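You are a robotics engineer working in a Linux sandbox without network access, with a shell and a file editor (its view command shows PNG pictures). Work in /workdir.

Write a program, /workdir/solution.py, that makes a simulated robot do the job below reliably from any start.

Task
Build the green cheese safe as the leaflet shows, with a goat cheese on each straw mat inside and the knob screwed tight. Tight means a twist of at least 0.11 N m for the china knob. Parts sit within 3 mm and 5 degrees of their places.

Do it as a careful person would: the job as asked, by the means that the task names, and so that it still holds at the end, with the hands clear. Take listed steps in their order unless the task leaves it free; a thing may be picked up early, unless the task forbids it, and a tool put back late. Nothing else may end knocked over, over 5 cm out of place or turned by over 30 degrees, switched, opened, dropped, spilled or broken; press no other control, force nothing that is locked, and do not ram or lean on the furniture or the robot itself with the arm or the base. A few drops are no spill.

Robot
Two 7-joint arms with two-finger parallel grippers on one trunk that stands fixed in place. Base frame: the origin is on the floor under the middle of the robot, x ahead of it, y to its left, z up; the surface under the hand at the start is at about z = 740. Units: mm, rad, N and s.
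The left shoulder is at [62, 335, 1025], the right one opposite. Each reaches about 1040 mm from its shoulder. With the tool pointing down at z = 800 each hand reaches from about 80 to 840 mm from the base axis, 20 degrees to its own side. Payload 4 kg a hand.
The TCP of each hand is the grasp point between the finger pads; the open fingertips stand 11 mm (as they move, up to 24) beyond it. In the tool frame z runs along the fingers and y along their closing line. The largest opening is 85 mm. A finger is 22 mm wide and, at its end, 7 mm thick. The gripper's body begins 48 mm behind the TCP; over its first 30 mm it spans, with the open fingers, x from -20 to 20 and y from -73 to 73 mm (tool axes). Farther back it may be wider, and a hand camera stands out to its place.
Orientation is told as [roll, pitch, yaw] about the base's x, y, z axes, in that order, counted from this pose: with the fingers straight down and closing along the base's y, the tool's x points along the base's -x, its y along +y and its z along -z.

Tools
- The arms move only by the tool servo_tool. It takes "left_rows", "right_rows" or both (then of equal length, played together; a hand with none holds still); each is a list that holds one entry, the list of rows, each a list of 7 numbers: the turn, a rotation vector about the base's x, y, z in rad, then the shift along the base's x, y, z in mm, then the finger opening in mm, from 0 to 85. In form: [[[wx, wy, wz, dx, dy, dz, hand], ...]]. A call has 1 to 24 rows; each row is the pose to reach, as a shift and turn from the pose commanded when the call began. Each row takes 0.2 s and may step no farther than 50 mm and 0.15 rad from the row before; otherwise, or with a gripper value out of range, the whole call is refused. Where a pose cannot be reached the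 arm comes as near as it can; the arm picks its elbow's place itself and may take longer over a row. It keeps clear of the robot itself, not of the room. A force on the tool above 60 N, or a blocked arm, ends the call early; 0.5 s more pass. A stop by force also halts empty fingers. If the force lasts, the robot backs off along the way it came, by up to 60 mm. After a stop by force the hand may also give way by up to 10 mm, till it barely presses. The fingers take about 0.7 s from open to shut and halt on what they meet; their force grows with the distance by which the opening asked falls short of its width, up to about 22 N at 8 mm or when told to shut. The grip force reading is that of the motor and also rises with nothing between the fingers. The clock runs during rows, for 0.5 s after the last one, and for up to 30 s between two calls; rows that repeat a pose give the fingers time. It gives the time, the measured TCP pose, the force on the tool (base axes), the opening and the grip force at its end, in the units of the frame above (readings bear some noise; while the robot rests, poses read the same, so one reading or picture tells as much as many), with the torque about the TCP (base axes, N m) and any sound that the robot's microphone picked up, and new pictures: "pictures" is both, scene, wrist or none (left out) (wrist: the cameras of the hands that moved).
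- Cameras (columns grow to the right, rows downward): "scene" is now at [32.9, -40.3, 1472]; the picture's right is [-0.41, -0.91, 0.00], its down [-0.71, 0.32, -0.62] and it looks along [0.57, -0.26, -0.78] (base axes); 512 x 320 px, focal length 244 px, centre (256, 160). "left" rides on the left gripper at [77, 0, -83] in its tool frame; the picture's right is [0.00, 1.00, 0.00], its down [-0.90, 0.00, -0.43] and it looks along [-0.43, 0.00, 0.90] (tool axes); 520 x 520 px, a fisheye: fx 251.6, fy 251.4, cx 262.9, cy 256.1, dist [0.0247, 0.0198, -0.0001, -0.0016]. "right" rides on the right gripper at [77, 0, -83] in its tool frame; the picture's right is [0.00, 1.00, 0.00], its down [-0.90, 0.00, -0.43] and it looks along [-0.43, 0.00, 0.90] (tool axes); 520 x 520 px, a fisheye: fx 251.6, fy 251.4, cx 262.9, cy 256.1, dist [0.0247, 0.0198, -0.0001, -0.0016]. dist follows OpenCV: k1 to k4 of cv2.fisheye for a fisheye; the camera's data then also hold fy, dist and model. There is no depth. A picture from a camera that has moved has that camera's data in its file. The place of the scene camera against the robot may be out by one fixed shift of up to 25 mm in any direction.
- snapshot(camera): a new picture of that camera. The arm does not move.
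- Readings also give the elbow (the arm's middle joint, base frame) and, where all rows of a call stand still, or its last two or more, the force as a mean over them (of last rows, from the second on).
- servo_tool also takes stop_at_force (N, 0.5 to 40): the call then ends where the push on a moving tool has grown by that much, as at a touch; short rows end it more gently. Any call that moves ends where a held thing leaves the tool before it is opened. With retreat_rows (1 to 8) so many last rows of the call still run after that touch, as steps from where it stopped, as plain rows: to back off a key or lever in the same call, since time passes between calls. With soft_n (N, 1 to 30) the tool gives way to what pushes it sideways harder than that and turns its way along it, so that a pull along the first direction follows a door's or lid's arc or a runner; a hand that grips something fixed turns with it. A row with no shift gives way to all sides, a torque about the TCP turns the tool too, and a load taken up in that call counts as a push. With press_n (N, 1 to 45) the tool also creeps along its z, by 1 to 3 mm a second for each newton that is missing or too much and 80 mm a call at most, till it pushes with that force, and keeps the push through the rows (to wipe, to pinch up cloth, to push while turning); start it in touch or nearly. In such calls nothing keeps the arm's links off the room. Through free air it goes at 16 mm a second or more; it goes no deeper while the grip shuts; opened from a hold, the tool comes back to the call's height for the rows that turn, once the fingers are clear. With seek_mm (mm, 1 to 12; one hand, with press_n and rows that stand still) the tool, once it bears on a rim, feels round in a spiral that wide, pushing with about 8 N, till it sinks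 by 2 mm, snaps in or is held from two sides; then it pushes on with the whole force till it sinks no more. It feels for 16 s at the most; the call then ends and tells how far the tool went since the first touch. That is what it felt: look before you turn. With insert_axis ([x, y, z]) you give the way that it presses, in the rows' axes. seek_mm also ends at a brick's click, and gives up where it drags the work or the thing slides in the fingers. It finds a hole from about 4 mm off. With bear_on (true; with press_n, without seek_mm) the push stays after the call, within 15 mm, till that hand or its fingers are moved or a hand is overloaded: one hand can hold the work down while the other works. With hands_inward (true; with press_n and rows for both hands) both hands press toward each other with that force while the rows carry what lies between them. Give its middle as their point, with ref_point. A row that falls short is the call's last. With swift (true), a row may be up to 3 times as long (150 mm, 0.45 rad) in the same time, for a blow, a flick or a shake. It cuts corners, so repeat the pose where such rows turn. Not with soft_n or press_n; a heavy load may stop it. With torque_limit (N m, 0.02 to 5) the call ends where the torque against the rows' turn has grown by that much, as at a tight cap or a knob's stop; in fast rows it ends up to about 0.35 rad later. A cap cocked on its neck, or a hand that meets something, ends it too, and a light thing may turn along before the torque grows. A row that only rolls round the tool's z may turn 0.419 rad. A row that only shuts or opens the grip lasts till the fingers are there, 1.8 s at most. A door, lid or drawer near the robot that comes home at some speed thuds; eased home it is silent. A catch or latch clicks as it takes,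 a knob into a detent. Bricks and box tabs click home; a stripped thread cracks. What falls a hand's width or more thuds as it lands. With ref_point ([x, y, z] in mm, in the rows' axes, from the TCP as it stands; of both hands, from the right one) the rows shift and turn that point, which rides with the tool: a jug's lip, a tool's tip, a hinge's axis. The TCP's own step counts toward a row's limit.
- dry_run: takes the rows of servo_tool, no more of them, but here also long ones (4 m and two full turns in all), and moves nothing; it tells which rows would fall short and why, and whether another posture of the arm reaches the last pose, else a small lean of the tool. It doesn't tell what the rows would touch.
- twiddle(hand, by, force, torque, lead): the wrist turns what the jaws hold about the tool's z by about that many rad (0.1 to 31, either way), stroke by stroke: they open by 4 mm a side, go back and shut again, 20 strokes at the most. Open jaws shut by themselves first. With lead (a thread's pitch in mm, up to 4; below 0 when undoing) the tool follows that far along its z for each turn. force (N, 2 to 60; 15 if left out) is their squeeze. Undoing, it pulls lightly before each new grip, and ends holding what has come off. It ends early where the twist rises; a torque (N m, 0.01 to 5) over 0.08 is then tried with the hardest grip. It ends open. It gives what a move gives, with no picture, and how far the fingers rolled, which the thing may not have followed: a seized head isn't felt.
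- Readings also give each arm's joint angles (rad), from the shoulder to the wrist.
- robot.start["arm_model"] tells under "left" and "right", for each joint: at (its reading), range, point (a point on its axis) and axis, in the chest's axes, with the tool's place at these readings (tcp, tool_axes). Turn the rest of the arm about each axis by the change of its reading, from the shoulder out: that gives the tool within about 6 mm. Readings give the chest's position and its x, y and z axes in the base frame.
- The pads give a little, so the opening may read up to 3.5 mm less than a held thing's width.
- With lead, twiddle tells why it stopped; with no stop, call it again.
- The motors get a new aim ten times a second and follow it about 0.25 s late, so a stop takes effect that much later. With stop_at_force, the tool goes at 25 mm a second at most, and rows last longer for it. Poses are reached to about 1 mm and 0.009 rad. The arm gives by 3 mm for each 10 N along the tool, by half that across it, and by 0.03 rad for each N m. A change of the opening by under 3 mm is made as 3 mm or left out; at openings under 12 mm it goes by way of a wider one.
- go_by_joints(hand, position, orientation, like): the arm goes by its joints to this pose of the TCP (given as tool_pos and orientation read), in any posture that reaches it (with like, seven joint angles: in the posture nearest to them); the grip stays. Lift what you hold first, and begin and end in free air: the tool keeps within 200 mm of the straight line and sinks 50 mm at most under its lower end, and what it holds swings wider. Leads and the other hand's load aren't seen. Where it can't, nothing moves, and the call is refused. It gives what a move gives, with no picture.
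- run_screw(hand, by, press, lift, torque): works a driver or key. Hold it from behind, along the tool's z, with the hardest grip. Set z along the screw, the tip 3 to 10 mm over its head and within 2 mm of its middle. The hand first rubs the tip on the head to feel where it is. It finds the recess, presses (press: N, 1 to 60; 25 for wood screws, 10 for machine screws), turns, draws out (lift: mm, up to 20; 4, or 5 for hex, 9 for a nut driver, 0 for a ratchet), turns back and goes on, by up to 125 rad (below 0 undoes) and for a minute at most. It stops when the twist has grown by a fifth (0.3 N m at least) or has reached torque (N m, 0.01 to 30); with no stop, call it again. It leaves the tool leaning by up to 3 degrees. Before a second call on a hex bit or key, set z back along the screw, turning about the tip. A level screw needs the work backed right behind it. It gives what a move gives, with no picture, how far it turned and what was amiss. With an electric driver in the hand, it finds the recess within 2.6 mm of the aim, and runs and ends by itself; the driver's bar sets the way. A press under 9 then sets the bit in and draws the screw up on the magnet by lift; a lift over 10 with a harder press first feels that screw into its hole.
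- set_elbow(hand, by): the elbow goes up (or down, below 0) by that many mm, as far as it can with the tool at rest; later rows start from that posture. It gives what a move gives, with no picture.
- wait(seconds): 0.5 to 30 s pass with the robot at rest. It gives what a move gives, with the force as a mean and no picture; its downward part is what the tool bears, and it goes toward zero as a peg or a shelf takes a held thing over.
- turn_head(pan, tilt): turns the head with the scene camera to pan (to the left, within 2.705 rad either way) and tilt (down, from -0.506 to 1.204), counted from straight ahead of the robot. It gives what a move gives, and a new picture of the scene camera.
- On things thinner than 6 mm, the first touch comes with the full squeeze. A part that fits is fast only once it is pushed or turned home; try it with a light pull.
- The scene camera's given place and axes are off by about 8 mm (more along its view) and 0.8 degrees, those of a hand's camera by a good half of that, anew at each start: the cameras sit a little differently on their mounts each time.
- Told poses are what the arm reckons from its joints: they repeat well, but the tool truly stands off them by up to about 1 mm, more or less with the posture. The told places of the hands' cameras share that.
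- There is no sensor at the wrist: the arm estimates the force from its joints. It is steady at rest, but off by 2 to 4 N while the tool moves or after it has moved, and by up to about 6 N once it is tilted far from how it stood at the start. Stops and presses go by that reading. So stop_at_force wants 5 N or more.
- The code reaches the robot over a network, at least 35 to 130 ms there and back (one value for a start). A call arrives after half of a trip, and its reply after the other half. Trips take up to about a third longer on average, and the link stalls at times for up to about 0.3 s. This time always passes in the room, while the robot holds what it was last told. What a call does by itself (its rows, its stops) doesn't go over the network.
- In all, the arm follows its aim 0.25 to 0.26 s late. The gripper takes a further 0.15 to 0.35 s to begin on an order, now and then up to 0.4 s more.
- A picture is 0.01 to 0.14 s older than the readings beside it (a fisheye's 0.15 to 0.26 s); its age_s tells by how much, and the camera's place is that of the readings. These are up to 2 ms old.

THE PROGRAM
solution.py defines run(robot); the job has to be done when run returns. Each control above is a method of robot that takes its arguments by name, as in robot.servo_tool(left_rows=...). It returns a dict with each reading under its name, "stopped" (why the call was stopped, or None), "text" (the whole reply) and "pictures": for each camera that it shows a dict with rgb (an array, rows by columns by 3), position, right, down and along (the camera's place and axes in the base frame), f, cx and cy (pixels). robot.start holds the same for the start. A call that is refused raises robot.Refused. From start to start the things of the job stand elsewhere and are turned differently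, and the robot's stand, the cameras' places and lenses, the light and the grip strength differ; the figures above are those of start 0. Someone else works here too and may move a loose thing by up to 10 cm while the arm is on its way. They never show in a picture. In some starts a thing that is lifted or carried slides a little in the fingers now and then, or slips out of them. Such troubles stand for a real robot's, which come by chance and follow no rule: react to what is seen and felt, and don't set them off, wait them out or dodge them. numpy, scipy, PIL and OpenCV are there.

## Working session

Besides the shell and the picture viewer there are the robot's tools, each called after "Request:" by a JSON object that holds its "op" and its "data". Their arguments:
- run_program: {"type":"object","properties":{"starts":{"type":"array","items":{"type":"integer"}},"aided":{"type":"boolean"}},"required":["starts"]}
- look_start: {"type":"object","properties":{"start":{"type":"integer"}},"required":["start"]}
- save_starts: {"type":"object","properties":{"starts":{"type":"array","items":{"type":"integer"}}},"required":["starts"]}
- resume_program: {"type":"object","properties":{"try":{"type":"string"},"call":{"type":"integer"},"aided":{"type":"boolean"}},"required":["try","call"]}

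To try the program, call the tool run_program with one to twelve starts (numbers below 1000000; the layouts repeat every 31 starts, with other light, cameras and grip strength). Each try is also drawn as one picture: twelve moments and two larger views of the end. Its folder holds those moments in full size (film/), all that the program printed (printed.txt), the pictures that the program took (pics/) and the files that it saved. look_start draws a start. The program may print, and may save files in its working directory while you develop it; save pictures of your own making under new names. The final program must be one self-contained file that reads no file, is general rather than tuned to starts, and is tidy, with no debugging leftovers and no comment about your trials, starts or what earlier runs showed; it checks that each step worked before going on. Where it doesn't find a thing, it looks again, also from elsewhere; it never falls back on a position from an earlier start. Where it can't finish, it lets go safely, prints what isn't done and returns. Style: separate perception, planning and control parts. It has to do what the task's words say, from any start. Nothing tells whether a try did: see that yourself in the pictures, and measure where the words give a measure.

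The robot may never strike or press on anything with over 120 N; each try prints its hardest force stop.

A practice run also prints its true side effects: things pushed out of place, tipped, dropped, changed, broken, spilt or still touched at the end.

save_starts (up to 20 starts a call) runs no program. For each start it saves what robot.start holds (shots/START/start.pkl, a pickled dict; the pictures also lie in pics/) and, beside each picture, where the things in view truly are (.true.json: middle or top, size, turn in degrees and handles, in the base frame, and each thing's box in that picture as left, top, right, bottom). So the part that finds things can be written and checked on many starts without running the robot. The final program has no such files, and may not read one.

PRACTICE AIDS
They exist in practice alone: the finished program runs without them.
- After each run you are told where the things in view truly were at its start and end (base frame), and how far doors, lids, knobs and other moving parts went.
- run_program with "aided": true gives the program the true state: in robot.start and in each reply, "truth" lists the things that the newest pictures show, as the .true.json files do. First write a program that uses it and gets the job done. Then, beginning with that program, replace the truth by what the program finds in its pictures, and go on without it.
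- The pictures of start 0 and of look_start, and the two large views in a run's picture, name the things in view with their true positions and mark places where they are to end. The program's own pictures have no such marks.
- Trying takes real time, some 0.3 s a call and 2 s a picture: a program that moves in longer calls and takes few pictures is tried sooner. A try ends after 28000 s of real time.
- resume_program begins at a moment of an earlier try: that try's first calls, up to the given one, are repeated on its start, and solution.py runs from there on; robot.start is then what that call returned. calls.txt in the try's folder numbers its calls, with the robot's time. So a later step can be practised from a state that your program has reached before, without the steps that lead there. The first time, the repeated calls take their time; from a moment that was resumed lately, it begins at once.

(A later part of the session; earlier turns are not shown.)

View /workdir/v/a.png

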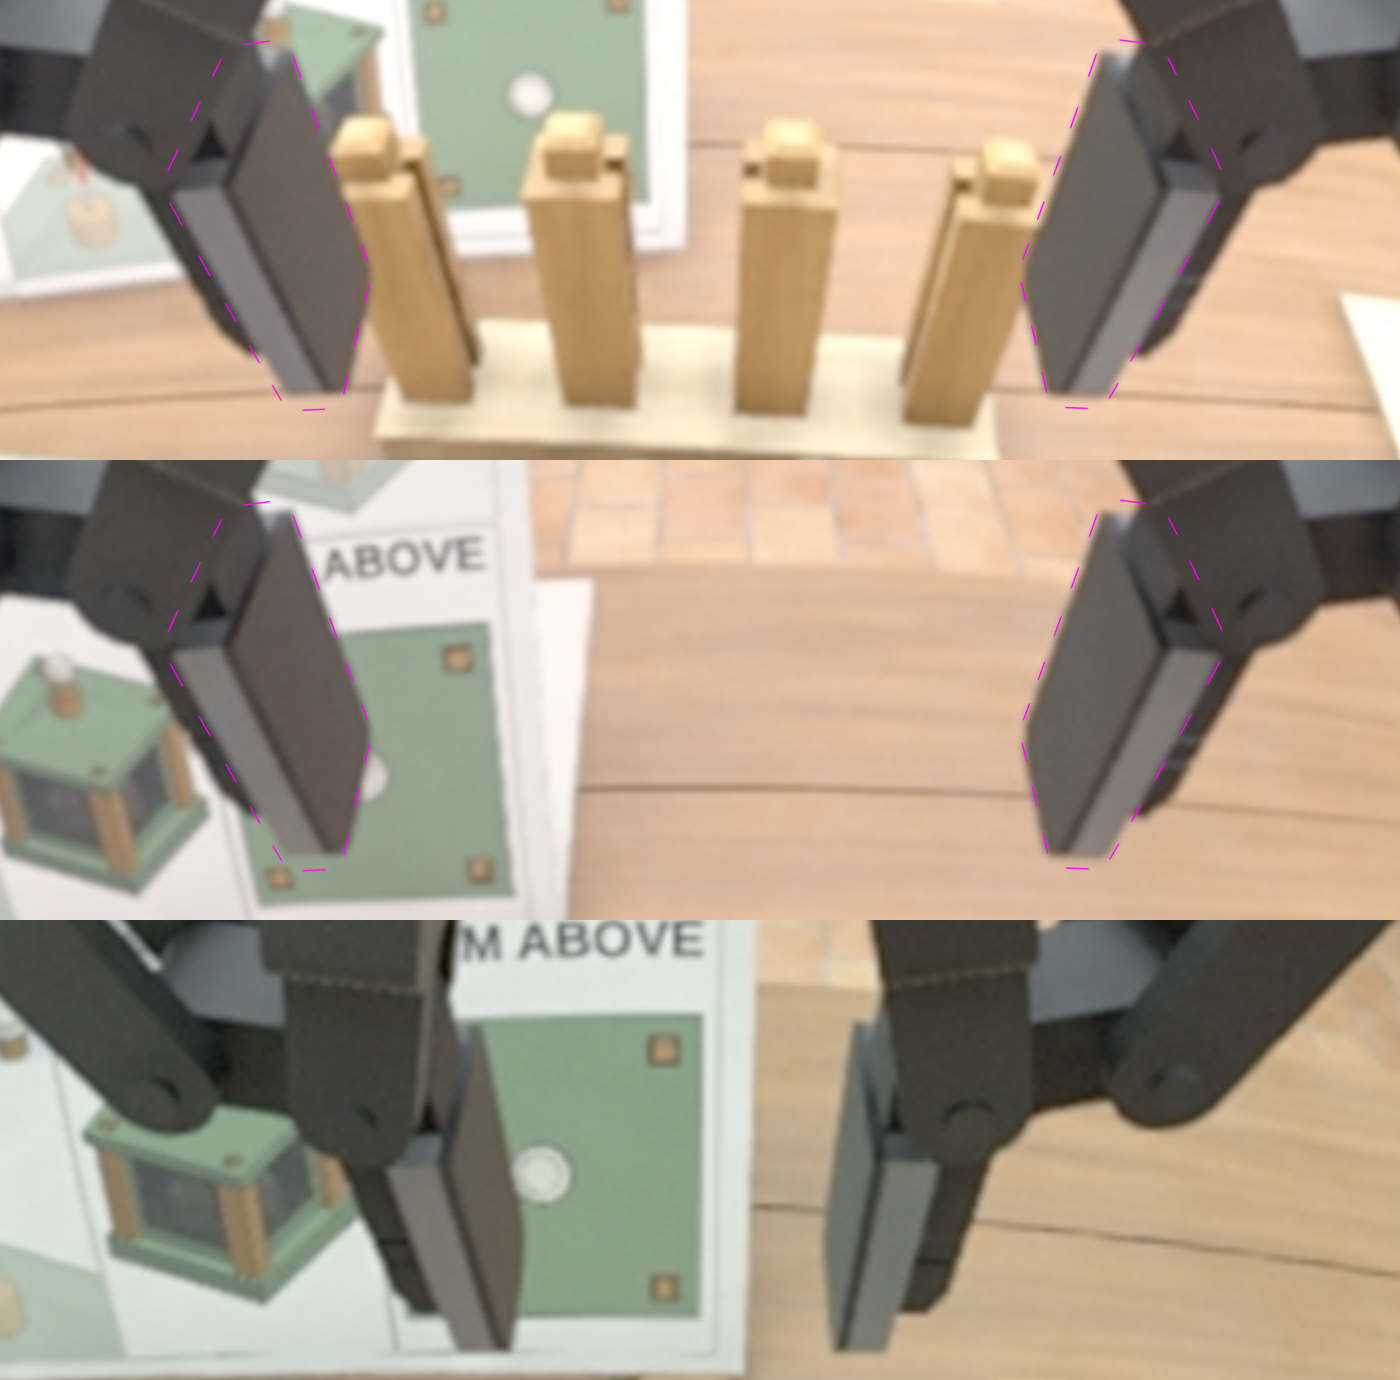

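```bash
cd /workdir; ls -la . src dev runs; cat src/a_head.py src/b_kit.py
```

```text
.:
total 48
drwxr-xr-x  9 agent agent 4096 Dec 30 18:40 .
drwxr-xr-x 22 root  root  4096 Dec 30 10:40 ..
drwxr-xr-x  2 agent agent 4096 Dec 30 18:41 dev
-rw-r--r--  1 agent agent  688 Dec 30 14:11 lay.py
drwxr-xr-x  2 agent agent 4096 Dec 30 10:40 pics
drwxr-xr-x  9 agent agent 4096 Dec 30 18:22 runs
drwxr-xr-x 33 agent agent 4096 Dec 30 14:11 shots
-rw-r--r--  1 agent agent 4476 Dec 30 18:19 solution.py
drwxr-xr-x  2 agent agent 4096 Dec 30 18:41 src
drwxr-xr-x  3 agent agent 4096 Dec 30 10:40 start0
drwxr-xr-x  2 agent agent 4096 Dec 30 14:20 v

dev:
total 52
drwxr-xr-x 2 agent agent 4096 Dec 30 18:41 .
drwxr-xr-x 9 agent agent 4096 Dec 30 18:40 ..
-rw-r--r-- 1 agent agent  980 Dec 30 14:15 e1.py
-rw-r--r-- 1 agent agent 2008 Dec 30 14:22 e2.py
-rw-r--r-- 1 agent agent 3338 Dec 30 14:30 e3.py
-rw-r--r-- 1 agent agent 2100 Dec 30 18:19 e4.py
-rw-r--r-- 1 agent agent  557 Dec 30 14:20 mont.py
-rw-r--r-- 1 agent agent 2502 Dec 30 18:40 pv.py
-rw-r--r-- 1 agent agent 1869 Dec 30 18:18 reach.py
-rw-r--r-- 1 agent agent  961 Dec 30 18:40 t1.py
-rw-r--r-- 1 agent agent  891 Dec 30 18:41 t2.py
-rw-r--r-- 1 agent agent 1915 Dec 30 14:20 vis.py
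-rw-r--r-- 1 agent agent 2376 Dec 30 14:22 xlib.py

runs:
total 36
drwxr-xr-x 9 agent agent 4096 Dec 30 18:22 .
drwxr-xr-x 9 agent agent 4096 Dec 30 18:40 ..
drwxr-xr-x 3 agent agent 4096 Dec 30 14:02 002_start1
drwxr-xr-x 4 agent agent 4096 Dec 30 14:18 004_start1
drwxr-xr-x 4 agent agent 4096 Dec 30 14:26 005_start1
drwxr-xr-x 4 agent agent 4096 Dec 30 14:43 006_start1
drwxr-xr-x 4 agent agent 4096 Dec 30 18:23 007_start10
drwxr-xr-x 4 agent agent 4096 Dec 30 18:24 007_start15
drwxr-xr-x 4 agent agent 4096 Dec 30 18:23 007_start20

src:
total 32
drwxr-xr-x 2 agent agent  4096 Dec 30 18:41 .
drwxr-xr-x 9 agent agent  4096 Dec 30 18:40 ..
-rw-r--r-- 1 agent agent  2529 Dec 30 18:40 a_head.py
-rw-r--r-- 1 agent agent  4547 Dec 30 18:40 b_kit.py
-rw-r--r-- 1 agent agent 10690 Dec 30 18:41 c_view.py
"""Builds the cheese safe: cheeses on the mats, posts, panels, roof, knob screwed tight.

Parts of this file: geometry, the kit, perception, planning, control, the job.
Units are mm, rad and N; poses are 4x4 matrices in the robot's base frame.
"""
import itertools

import cv2
import numpy as np
from scipy.spatial import ConvexHull
from scipy.spatial.transform import Rotation


# =====================================================================================
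# Geometry
# =====================================================================================

UP = np.array([0.0, 0.0, 1.0])
QUARTER = np.pi / 2
TOOL_DOWN = np.diag([-1.0, 1.0, -1.0])


def frame(place=(0, 0, 0), turn=None):
    pose = np.eye(4)
    pose[:3, 3] = place
    if turn is not None:
        pose[:3, :3] = turn
    return pose


def spin(vector):
    return Rotation.from_rotvec(np.asarray(vector, float)).as_matrix()


def flat(x, y, z=0.0, yaw=0.0):
    """A level pose."""
    return frame((x, y, z), spin(yaw * UP))


def twist(six):
    """The pose given by a shift and a rotation vector."""
    return frame(six[:3], spin(six[3:]))


def inverse(pose):
    return frame(-pose[:3, :3].T @ pose[:3, 3], pose[:3, :3].T)


def carry(pose, points):
    return np.asarray(points, float) @ pose[:3, :3].T + pose[:3, 3]


def shifted(pose, by):
    return frame(pose[:3, 3] + by, pose[:3, :3])


def wrap(angle, period=2 * np.pi):
    return (angle + period / 2) % period - period / 2


def yaw_of(pose):
    return float(np.arctan2(pose[1, 0], pose[0, 0]))


def tilt_of(pose):
    return float(np.arccos(np.clip(pose[2, 2], -1, 1)))


def turn_between(start, end):
    return Rotation.from_matrix(end[:3, :3] @ start[:3, :3].T).as_rotvec()


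def distance(one, other):
    """The distance of two poses as seen from above."""
    return float(np.linalg.norm(one[:2, 3] - other[:2, 3]))


def unit(vectors):
    return vectors / (np.linalg.norm(vectors, axis=-1, keepdims=True) + 1e-12)


def slab(*levels):
    """Corners of stacked rectangles, each given as (height, half length, half width)."""
    return np.array([(i * a, j * b, z) for z, a, b in levels for i in (-1, 1) for j in (-1, 1)], float)


def ring(radius, z, sides=24):
    angles = np.arange(sides) * 2 * np.pi / sides
    return np.column_stack([radius * np.cos(angles), radius * np.sin(angles), np.full(sides, float(z))])


def lathe(*levels):
    """Corners of a round body, given as (height, radius) pairs."""
    return np.vstack([ring(radius, z) for z, radius in levels])


# =====================================================================================
# The kit: sizes and outlines of its parts
# =====================================================================================

TABLE = 740.0
FLOOR_HEIGHT = 28.0
PLATE_HALF = 88.0
POST_OFFSET = 68.0
POST_BODY = 100.0
TENON = 14.0
PANEL_HALF, PANEL_HEIGHT = 59.5, 99.0
ROOF_PLATE, BOSS_TOP, STUD_TOP = 12.0, 45.0, 57.0
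CORNERS = [(i * POST_OFFSET, j * POST_OFFSET) for i, j in ((-1, -1), (1, -1), (1, 1), (-1, 1))]
MATS = [(22.0, 22.0), (-22.0, -22.0)]

# How lightness, green against red, and blue against green rise on leaving a part's outline.
GREEN = (0.0, -1.0, 0.0)
WOOD = (0.0, 0.0, 1.0)
WHITE = (0.0, -0.3, -1.0)
PALE = (-0.4, -1.0, 0.0)
DARK = (0.5, 0.0, 0.0)
STRAW = (0.0, 0.7, 0.7)
UNSEEN = (0.0, 0.0, 0.0)

# An edge is cut into runs: middle, half span, the two faces' normals, outward side, cue, sharpness.
MIDDLE, SPAN, FACE_A, FACE_B, OUTWARD, CUE = (slice(k, k + 3) for k in range(0, 18, 3))
SHARP = 18
RUN_LENGTH = 7.0


def edge_runs(start, end, face_a, face_b, outward, cue, sharp):
    count = max(1, int(round(np.linalg.norm(end - start) / RUN_LENGTH)))
    step = (end - start) / count
    return [np.r_[start + step * (k + 0.5), step * 0.35, face_a, face_b, outward, cue, sharp] for k in range(count)]


class Shape:
    """Convex solids, and the edges by which they and their markings show in a picture."""

    def __init__(self, runs=(), solids=()):
        self.runs = np.array(runs, float).reshape(-1, SHARP + 1)
        self.solids = list(solids)

    @classmethod
    def solid(cls, corners, cue, creases=False):
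        hull = ConvexHull(corners)
        planes, runs = hull.equations, []
        for one, others in enumerate(hull.neighbors):
            for other in others:
                a, b = planes[one, :3], planes[other, :3]
                if other > one and a @ b < 0.9999 and any(cue):
                    ends = hull.points[np.intersect1d(hull.simplices[one], hull.simplices[other])]
                    runs += edge_runs(*ends, a, b, unit(a + b), cue, creases and a @ b < 0.8)
        return cls(runs, [(np.unique(planes.round(5) + 0.0, axis=0), hull.points[hull.vertices])])

    @classmethod
    def marking(cls, outline, cue):
        """A level figure whose corners run anticlockwise."""
        runs = []
        for start, end in zip(outline, np.roll(outline, -1, axis=0)):
            runs += edge_runs(start, end, UP, -UP, unit(np.cross(end - start, UP)), cue, False)
        return cls(runs)

    def __add__(self, other):
        return Shape(np.vstack([self.runs, other.runs]), self.solids + other.solids)

    def at(self, pose):
        turn, runs = pose[:3, :3], self.runs.copy()
        runs[:, MIDDLE] = carry(pose, runs[:, MIDDLE])
        for part in (SPAN, FACE_A, FACE_B, OUTWARD):
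            runs[:, part] = runs[:, part] @ turn.T
        return Shape(runs, [(planes @ inverse(pose), carry(pose, corners)) for planes, corners in self.solids])

    def unseen(self):
        """The same bodies as a mere hindrance to the view."""
        return Shape((), self.solids)


def square_hole(x, y, z, half):
    return Shape.marking(np.array([(x + i * half, y + j * half, z)
                                   for i, j in ((-1, -1), (1, -1), (1, 1), (-1, 1))]), DARK)


def join(shapes):
    return sum(shapes, Shape())


# Each part has its origin in the middle of the face on which it rests; a post's is its lower shoulder.
FLOOR = (Shape.solid(slab((0, PLATE_HALF, PLATE_HALF), (FLOOR_HEIGHT, PLATE_HALF, PLATE_HALF)), GREEN, True)
         + join(square_hole(x, y, FLOOR_HEIGHT, 7.3) for x, y in CORNERS))
MAT = Shape.marking(ring(29.5, 0), STRAW)
CHEESE = Shape.solid(lathe((0, 22), (4, 25), (28, 25), (32, 22)), WHITE)
POST = (Shape.solid(slab((0, 13, 13), (POST_BODY, 13, 13)), WOOD, True)
        + Shape.solid(slab((POST_BODY, 7, 7), (POST_BODY + 11, 7, 7), (POST_BODY + TENON, 5, 5)), WOOD))
PANEL = Shape.solid(slab((0, PANEL_HALF, 3), (PANEL_HEIGHT, PANEL_HALF, 3)), GREEN)
ROOF = (Shape.solid(slab((0, PLATE_HALF, PLATE_HALF), (ROOF_PLATE, PLATE_HALF, PLATE_HALF)), GREEN, True)
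        + join(square_hole(x, y, ROOF_PLATE, 7.9) for x, y in CORNERS)
        + Shape.solid(slab((ROOF_PLATE, 54, 54), (25, 22, 22)), UNSEEN)
        + Shape.solid(lathe((25, 17), (BOSS_TOP, 17)), WOOD))
KNOB = Shape.solid(lathe((16, 10), (21, 16.5), (28, 16.5), (34, 10)), WHITE)
HOLDER = Shape.solid(slab((0, 26, 108), (20, 26, 108)), PALE)
RACK = Shape.solid(slab((0, 72, 80), (24, 72, 80)), PALE)
```

```bash
cd /workdir; cat src/c_view.py; cat dev/pv.py; cat dev/xlib.py
```

```text
# =====================================================================================
# Perception
# =====================================================================================

CHANNELS = np.array([[1 / 3, 1 / 3, 1 / 3], [-1, 1, 0], [0, -1, 1]], np.float32)
LIGHT, GREENNESS, BLUENESS = range(3)
BLACK_LEVEL = 12.0
EDGE_STEP = 0.05


def finger_length(opening):
    """How far the fingertips stand beyond the TCP; they swing on an arc as they shut."""
    return float(np.sqrt(57.15 ** 2 - (opening / 2 - 5) ** 2) - 32.4)


def gripper_blocks(opening):
    """The corners of blocks that enclose the palm, the links and the fingers, in the tool frame."""
    inner, tip = opening / 2, finger_length(opening)
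    blocks = [slab((-90, 30, 42), (-54, 14, 36))]
    for side in (-1, 1):
        def corners(*levels):
            return np.array([(x, side * y, z) for z, wide, near, far in levels
                             for x in (-wide, wide) for y in (near, far)], float)
        blocks.append(corners((tip, 11, inner, inner + 7.5), (tip - 38, 11, inner, inner + 15)))
        blocks.append(corners((tip - 38, 14, inner + 1, inner + 20), (tip - 48, 19.5, inner + 1, inner + 31),
                              (-70, 19.5, 10, 73)))
    return blocks


class View:
    """One picture from a hand's camera. Its mount is a shared record of that camera's error."""

    def __init__(self, picture, tool, opening, mount):
        axes = np.column_stack([picture["right"], picture["down"], picture["along"]])
        self.told = frame(picture["position"], Rotation.from_matrix(axes).as_matrix())
        self.tool, self.mount = tool, mount
        self.focus = np.array([picture["f"], picture["fy"]])
        self.centre = np.array([picture["cx"], picture["cy"]])
        self.lens = np.r_[np.asarray(picture["dist"])[::-1], 1.0]
        self.rgb = cv2.GaussianBlur(picture["rgb"].astype(np.float32), (0, 0), 0.6)
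        self.planes = np.log(self.rgb + BLACK_LEVEL) @ CHANNELS.T
        self.opening = opening
        self.clear = self._clear_pixels()

    @property
    def pose(self):
        return self.told @ twist(self.mount)

    def project(self, points, camera=None):
        camera = self.pose if camera is None else camera
        local = (np.asarray(points, float) - camera[:3, 3]) @ camera[:3, :3]
        off_axis = np.hypot(local[..., 0], local[..., 1]) + 1e-9
        angle = np.arctan2(off_axis, local[..., 2])
        scale = angle * np.polyval(self.lens, angle ** 2) / off_axis
        return self.centre + self.focus * local[..., :2] * scale[..., None]

    def _clear_pixels(self):
        """Where the picture shows the room, rather than the gripper or the rim of the lens."""
        clear = np.zeros(self.rgb.shape[:2], np.uint8)
        cv2.circle(clear, tuple(int(c) for c in self.centre), int(1.1 * self.focus[0]), 1, -1)
        clear[:3] = clear[-3:] = clear[:, :3] = clear[:, -3:] = 0
        gripper = np.zeros_like(clear)
        for block in gripper_blocks(self.opening):
            outline = self.project(carry(self.tool, block)).round().astype(np.int32)
            cv2.fillConvexPoly(gripper, cv2.convexHull(outline), 1)
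        slack = 5 if self.mount.any() else 29
        return clear & (1 - cv2.dilate(gripper, np.ones((slack, slack), np.uint8)))

    @staticmethod
    def sample(image, pixels, how=cv2.INTER_LINEAR):
        """The image's values at a grid of pixel places."""
        return cv2.remap(image, pixels.astype(np.float32), None, how)

    def shows(self, pixels):
        return self.sample(self.clear, pixels.reshape(1, -1, 2), cv2.INTER_NEAREST).reshape(pixels.shape[:-1]) > 0


def hidden(points, eye, solids):
    """Which points lie behind one of the solids, as seen from the eye."""
    behind = np.zeros(len(points), bool)
    rays = points - eye
    for planes, _ in solids:
        outside = planes[:, :3] @ eye + planes[:, 3] + 0.25
        rate = rays @ planes[:, :3].T
        crossing = -outside / np.where(np.abs(rate) < 1e-9, 1e-9, rate)
        enter = np.where(rate < 0, crossing, 0).max(axis=1)
        leave = np.where(rate >= 0, crossing, 1).min(axis=1)
        behind |= enter < np.minimum(leave, 1)
    return behind


def visible_runs(view, shape, pose, others):
    """The runs of a shape that the view should show, and which of them are creases within its outline."""
    eye = carry(inverse(pose), view.pose[:3, 3])
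    runs = shape.runs
    sight = unit(eye - runs[:, MIDDLE])
    facing_a, facing_b = (np.sum(sight * runs[:, face], axis=1) for face in (FACE_A, FACE_B))
    crease = (facing_a > 0.15) & (facing_b > 0.15) & (runs[:, SHARP] > 0)
    keep = (facing_a * facing_b < 0) | crease
    runs, crease = runs[keep], crease[keep]
    if len(runs):
        places = carry(pose, runs[:, MIDDLE])
        keep = view.shows(view.project(places)) & ~hidden(runs[:, MIDDLE], eye, shape.solids)
        keep &= ~hidden(places, view.pose[:3, 3], others.solids)
        runs, crease = runs[keep], crease[keep]
    return runs, crease


def edge_profiles(view, runs, crease, pose, reach):
    """For each run: its pixel, its normal in the picture, and the strength of an edge at offsets along that."""
    camera = inverse(pose) @ view.pose
    middle = view.project(runs[:, MIDDLE], camera)
    span = view.project(runs[:, MIDDLE] + runs[:, SPAN], camera) - middle
    normal = unit(span[:, ::-1] * (1, -1))
    outward = view.project(runs[:, MIDDLE] + runs[:, OUTWARD], camera) - middle
    normal *= np.where(np.sum(outward * normal, axis=1) < 0, -1, 1)[:, None]
    offsets = np.arange(-reach - 1.5, reach + 1.6, 0.5)
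    across = middle[:, None] + offsets[:, None] * normal[:, None]
    colours = np.mean([view.sample(view.rgb, across + k * span[:, None]) for k in (-1, -0.5, 0, 0.5, 1)], axis=0)
    level = cv2.blur(colours, (17, 1), borderType=cv2.BORDER_REPLICATE)[:, 2:-2] + BLACK_LEVEL
    step = (colours[:, 4:] - colours[:, :-4]) / level @ CHANNELS.T
    strength = np.where(crease[:, None], 0.5 * np.abs(step[..., LIGHT]), np.einsum("ntc,nc->nt", step, runs[:, CUE]))
    strength *= view.shows(across[:, 2:-2]) * (np.linalg.norm(span, axis=1) > 0.25)[:, None]
    return middle, normal, offsets[2:-2], strength


class Match:
    """The edges that one view shows near those of a shape."""

    def __init__(self, view, shape, pose, others, reach):
        self.view = view
        runs, crease = visible_runs(view, shape, pose, others)
        if reach > 3:
            runs, crease = runs[~crease], crease[~crease]
        self.points, self.weight = runs[:, MIDDLE], np.zeros(len(runs))
        self.pixels = self.normal = np.zeros((len(runs), 2))
        if len(runs):
            middle, self.normal, offsets, strength = edge_profiles(view, runs, crease, pose, reach)
            left, here, right = strength[:, :-2], strength[:, 1:-1], strength[:, 2:]
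            peaks = (here >= left) & (here > right) & (here > 0.4 * EDGE_STEP)
            merit = peaks * here * np.exp(-0.5 * (offsets[1:-1] / reach) ** 2)
            best = (np.arange(len(runs)), merit.argmax(axis=1))
            bend = np.minimum(left[best] - 2 * here[best] + right[best], -1e-9)
            found = offsets[1:-1][best[1]] + np.clip(0.25 * (left[best] - right[best]) / bend, -0.25, 0.25)
            self.pixels = middle + found[:, None] * self.normal
            self.weight = peaks[best] * np.minimum(here[best] / EDGE_STEP, 1.0)

    def misses(self, pose, camera=None):
        """By how many pixels the shape's edges lie off the seen ones."""
        return np.sum((self.view.project(carry(pose, self.points), camera) - self.pixels) * self.normal, axis=1)


def robust_solve(misses, weight, start, spread, scale):
    """Least squares that discounts misses beyond the scale; the unknowns are expected within their spread of 0."""
    values = np.array(start, float)
    for _ in range(4):
        now = misses(values)
        slopes = np.column_stack([(misses(values + 1e-3 * step) - now) / 1e-3 for step in np.diag(spread)])
        trust = weight / (1 + (now / scale) ** 2)
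        normal = slopes.T @ (slopes * trust[:, None]) + np.eye(len(values))
        values -= spread * np.linalg.solve(normal, slopes.T @ (trust * now) + values / spread)
    return values, spread * np.sqrt(np.diag(np.linalg.inv(normal)))


class Fit:
    """A shape laid over pictures. `freedom` gives the spread of its shifts and turns about `pivot`."""

    def __init__(self, views, shape, pose, freedom, others=Shape(), reaches=(8, 5, 3, 2), pivot=None):
        freedom = np.array(freedom, float)
        free = np.flatnonzero(freedom)
        pivot = frame(pose[:3, 3]) if pivot is None else pivot
        local = inverse(pivot) @ pose

        def posed(values):
            six = np.zeros(6)
            six[free] = values
            return pivot @ twist(six) @ local

        def misses(values):
            there = posed(values)
            return np.concatenate([match.misses(there) for match in matches])

        values = np.zeros(len(free))
        for reach in reaches:
            matches = [Match(view, shape, posed(values), others, reach) for view in views]
            weight = np.concatenate([match.weight for match in matches])
            values, self.doubt = robust_solve(misses, weight, values, freedom[free], 0.3 * reach)
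        self.pose, self.change = posed(values), values
        self.count = len(weight)
        self.support = float(np.sum(weight * np.exp(-0.5 * misses(values) ** 2)))
        self.quality = self.support / max(self.count, 1)


ON_TABLE = (20, 20, 0, 0, 0, 0.2)
ROUND_ON_TABLE = (20, 20, 0, 0, 0, 0)


def calibrate(views, shape, pose):
    """Finds the camera's error on its mount from views of one thing at rest; gives that thing's pose."""
    mount = views[0].mount
    spread = np.array([5, 5, 5, 0.01, 0.01, 0.01, 20, 20, 0.2])
    loose = (8, 8, 5, 0.015, 0.015, 0.05)
    starts = [Fit([view], shape, pose, loose, reaches=(14, 9, 5, 3)).pose for view in views]

    def posed(values):
        return shifted(pose, np.r_[values[6:8], 0]) @ flat(0, 0, 0, values[8])

    def misses(values):
        return np.concatenate([match.misses(posed(values), match.view.told @ twist(values[:6]))
                               for match in matches])

    matches = [Match(view, shape, start, Shape(), 2) for view, start in zip(views, starts)]
    values = np.r_[mount, 0, 0, 0]
    for scale in (30, 4, 1):
        weight = np.concatenate([match.weight for match in matches])
        values, _ = robust_solve(misses, weight, values, spread, scale)
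    mount[:] = values[:6]
    return posed(values), float(np.sum(weight * np.exp(-0.5 * misses(values) ** 2)) / max(len(weight), 1))


import sys,pickle,glob,json,os
sys.path.insert(0,'/workdir/dev')
for f in sorted(glob.glob('/workdir/src/*.py')): exec(compile(open(f).read(),f,'exec'))
from vis import mont
from reach import things
np.set_printoptions(precision=2,suppress=True,linewidth=170)
D=np.radians
CAM=frame((77,0,-83),Rotation.from_matrix(np.array([[0,1,0],[-.9026,0,-.4305],[-.4305,0,.9026]]).T).as_matrix())
def mkview(r,h,mount,opening=None):
    p=r['pictures'][h]
    if h+'_tool_pos' in r:
        tool=frame(r[h+'_tool_pos'],Rotation.from_euler('xyz',r[h+'_orientation']).as_matrix()@TOOL_DOWN); w=r[h+'_gripper_width']
    else:
        tool=frame(p['position'],Rotation.from_matrix(np.column_stack([p['right'],p['down'],p['along']])).as_matrix())@inverse(CAM); w=opening or 85
    v=View(p,tool,w,mount); v.raw=p['rgb']; return v
def pk(f,mount,opening=None):
    r=pickle.load(open(f,'rb')); return mkview(r,list(r['pictures'])[0],mount,opening)
def overlay(v,items,sc=2,box=None,others=Shape(),mask=True,pad=15):
    im=cv2.resize(v.raw[:,:,::-1],None,fx=sc,fy=sc,interpolation=cv2.INTER_CUBIC); P=[]
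    if mask:
        cs,_=cv2.findContours(cv2.resize(v.clear,None,fx=sc,fy=sc,interpolation=cv2.INTER_NEAREST),cv2.RETR_LIST,cv2.CHAIN_APPROX_NONE); cv2.drawContours(im,cs,-1,(255,120,0),1)
    for shape,pose in items:
        runs,cr=visible_runs(v,shape,pose,others)
        if not len(runs): continue
        a=v.project(carry(pose,runs[:,MIDDLE]-runs[:,SPAN]*.6)); b=v.project(carry(pose,runs[:,MIDDLE]+runs[:,SPAN]*.6)); P.append(a)
        for p,q,c in zip(a,b,cr): cv2.line(im,tuple((((p+.5)*sc-.5)*16).astype(int)),tuple((((q+.5)*sc-.5)*16).astype(int)),(255,0,0) if c else (255,0,255),1,cv2.LINE_AA,4)
    if box=='auto' and P:
        P=np.vstack(P); box=np.clip(np.r_[P.min(0)-pad,P.max(0)+pad],0,520).astype(int)
    if box is not None and not isinstance(box,str): im=im[int(box[1]*sc):int(box[3]*sc),int(box[0]*sc):int(box[2]*sc)]
    return im[::-1,::-1].copy()
def rectv(v,o,u,w,half,res=6,grid=5):
    hx,hy=half; a=np.arange(-hx*res,hx*res+1)/res; b=np.arange(-hy*res,hy*res+1)/res; A,B=np.meshgrid(a,b)
    X=np.array(o,float)+A[...,None]*np.array(u)+B[...,None]*np.array(w)
    im=cv2.remap(v.raw,v.project(X).astype(np.float32),None,cv2.INTER_CUBIC)[:,:,::-1].copy()
    for x in range(-(int(hx)//grid)*grid,int(hx)+1,grid):
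        for y in range(-(int(hy)//grid)*grid,int(hy)+1,grid): cv2.circle(im,(int((x+hx)*res),int((y+hy)*res)),1,(255,0,255) if x and y else (0,0,255),-1)
    return im
import numpy as np, cv2, pickle, json
from scipy.spatial.transform import Rotation as Rot
R0=np.diag([-1.,1.,-1.])
def Rof(rpy): return Rot.from_euler('xyz',rpy).as_matrix()@R0
def down(yaw=0,pitch=0,roll=0): return Rof([roll,pitch,yaw])
class Bot:
    def __init__(s,robot):
        s.r=robot; s.last=robot.start; s.n=0
        s.p={h:np.array(s.last[h+'_tool_pos'],float) for h in('left','right')}
        s.R={h:Rof(s.last[h+'_orientation']) for h in('left','right')}
        s.w={h:min(85,s.last[h+'_gripper_width']) for h in('left','right')}
    def sync(s,h):
        s.p[h]=np.array(s.last[h+'_tool_pos'],float); s.R[h]=Rof(s.last[h+'_orientation'])
    def go(s,h,p=None,R=None,w=None,step=45,rot=.14,hold=0,**k):
        p=s.p[h] if p is None else np.array(p,float); R=s.R[h] if R is None else R
        if w is not None: s.w[h]=w
        while True:
            d=p-s.p[h]; rv=Rot.from_matrix(R@s.R[h].T).as_rotvec()
            n=int(max(1,np.ceil(np.linalg.norm(d)/step),np.ceil(np.linalg.norm(rv)/rot)))
            m=min(n,24-hold)
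            rows=[[*map(float,rv*i/n),*map(float,d*i/n),float(s.w[h])] for i in range(1,m+1)]
            if m==n: rows+=[rows[-1]]*hold
            s.last=s.r.servo_tool(**{h+'_rows':[rows]},**k)
            if s.last['stopped'] or k.get('press_n') or k.get('soft_n'):
                s.sync(h); return s.last
            s.p[h]=s.p[h]+d*m/n; s.R[h]=Rot.from_rotvec(rv*m/n).as_matrix()@s.R[h]
            if m==n: return s.last
    def show(s,h,tag=''):
        l=s.last
        print(tag,h,'t',l['time_s'],'cmd',np.round(s.p[h],1),'pos',l[h+'_tool_pos'],l[h+'_orientation'],'F',l[h+'_contact_force'],'T',l[h+'_torque'],'w',l[h+'_gripper_width'],l[h+'_finger_force'],'stop',l['stopped'])
    def snap(s,c,name):
        r=s.r.snapshot(camera=c); p=r['pictures'][c]
        pickle.dump({k:v for k,v in r.items()},open(name+'.pkl','wb'))
        cv2.imwrite(name+'.png',p['rgb'][:,:,::-1]); return p
    def look(s,h,target,dist,R,name):
        cam=R@np.array([77,0,-83.]); al=R@np.array([-.43,0,.90])
        s.go(h,np.array(target)-al*dist-cam,R,hold=2); s.show(h,name); return s.snap(h,name)
def truth(r,name):
    T=r.get('truth') or []
    if isinstance(T,dict): T=T.get('things',[])
    return [(t['centre'],t['yaw'],t['tilt']) for t in T if t['name']==name]
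def rz(d): return Rot.from_euler('z',d,degrees=True).as_matrix()
```

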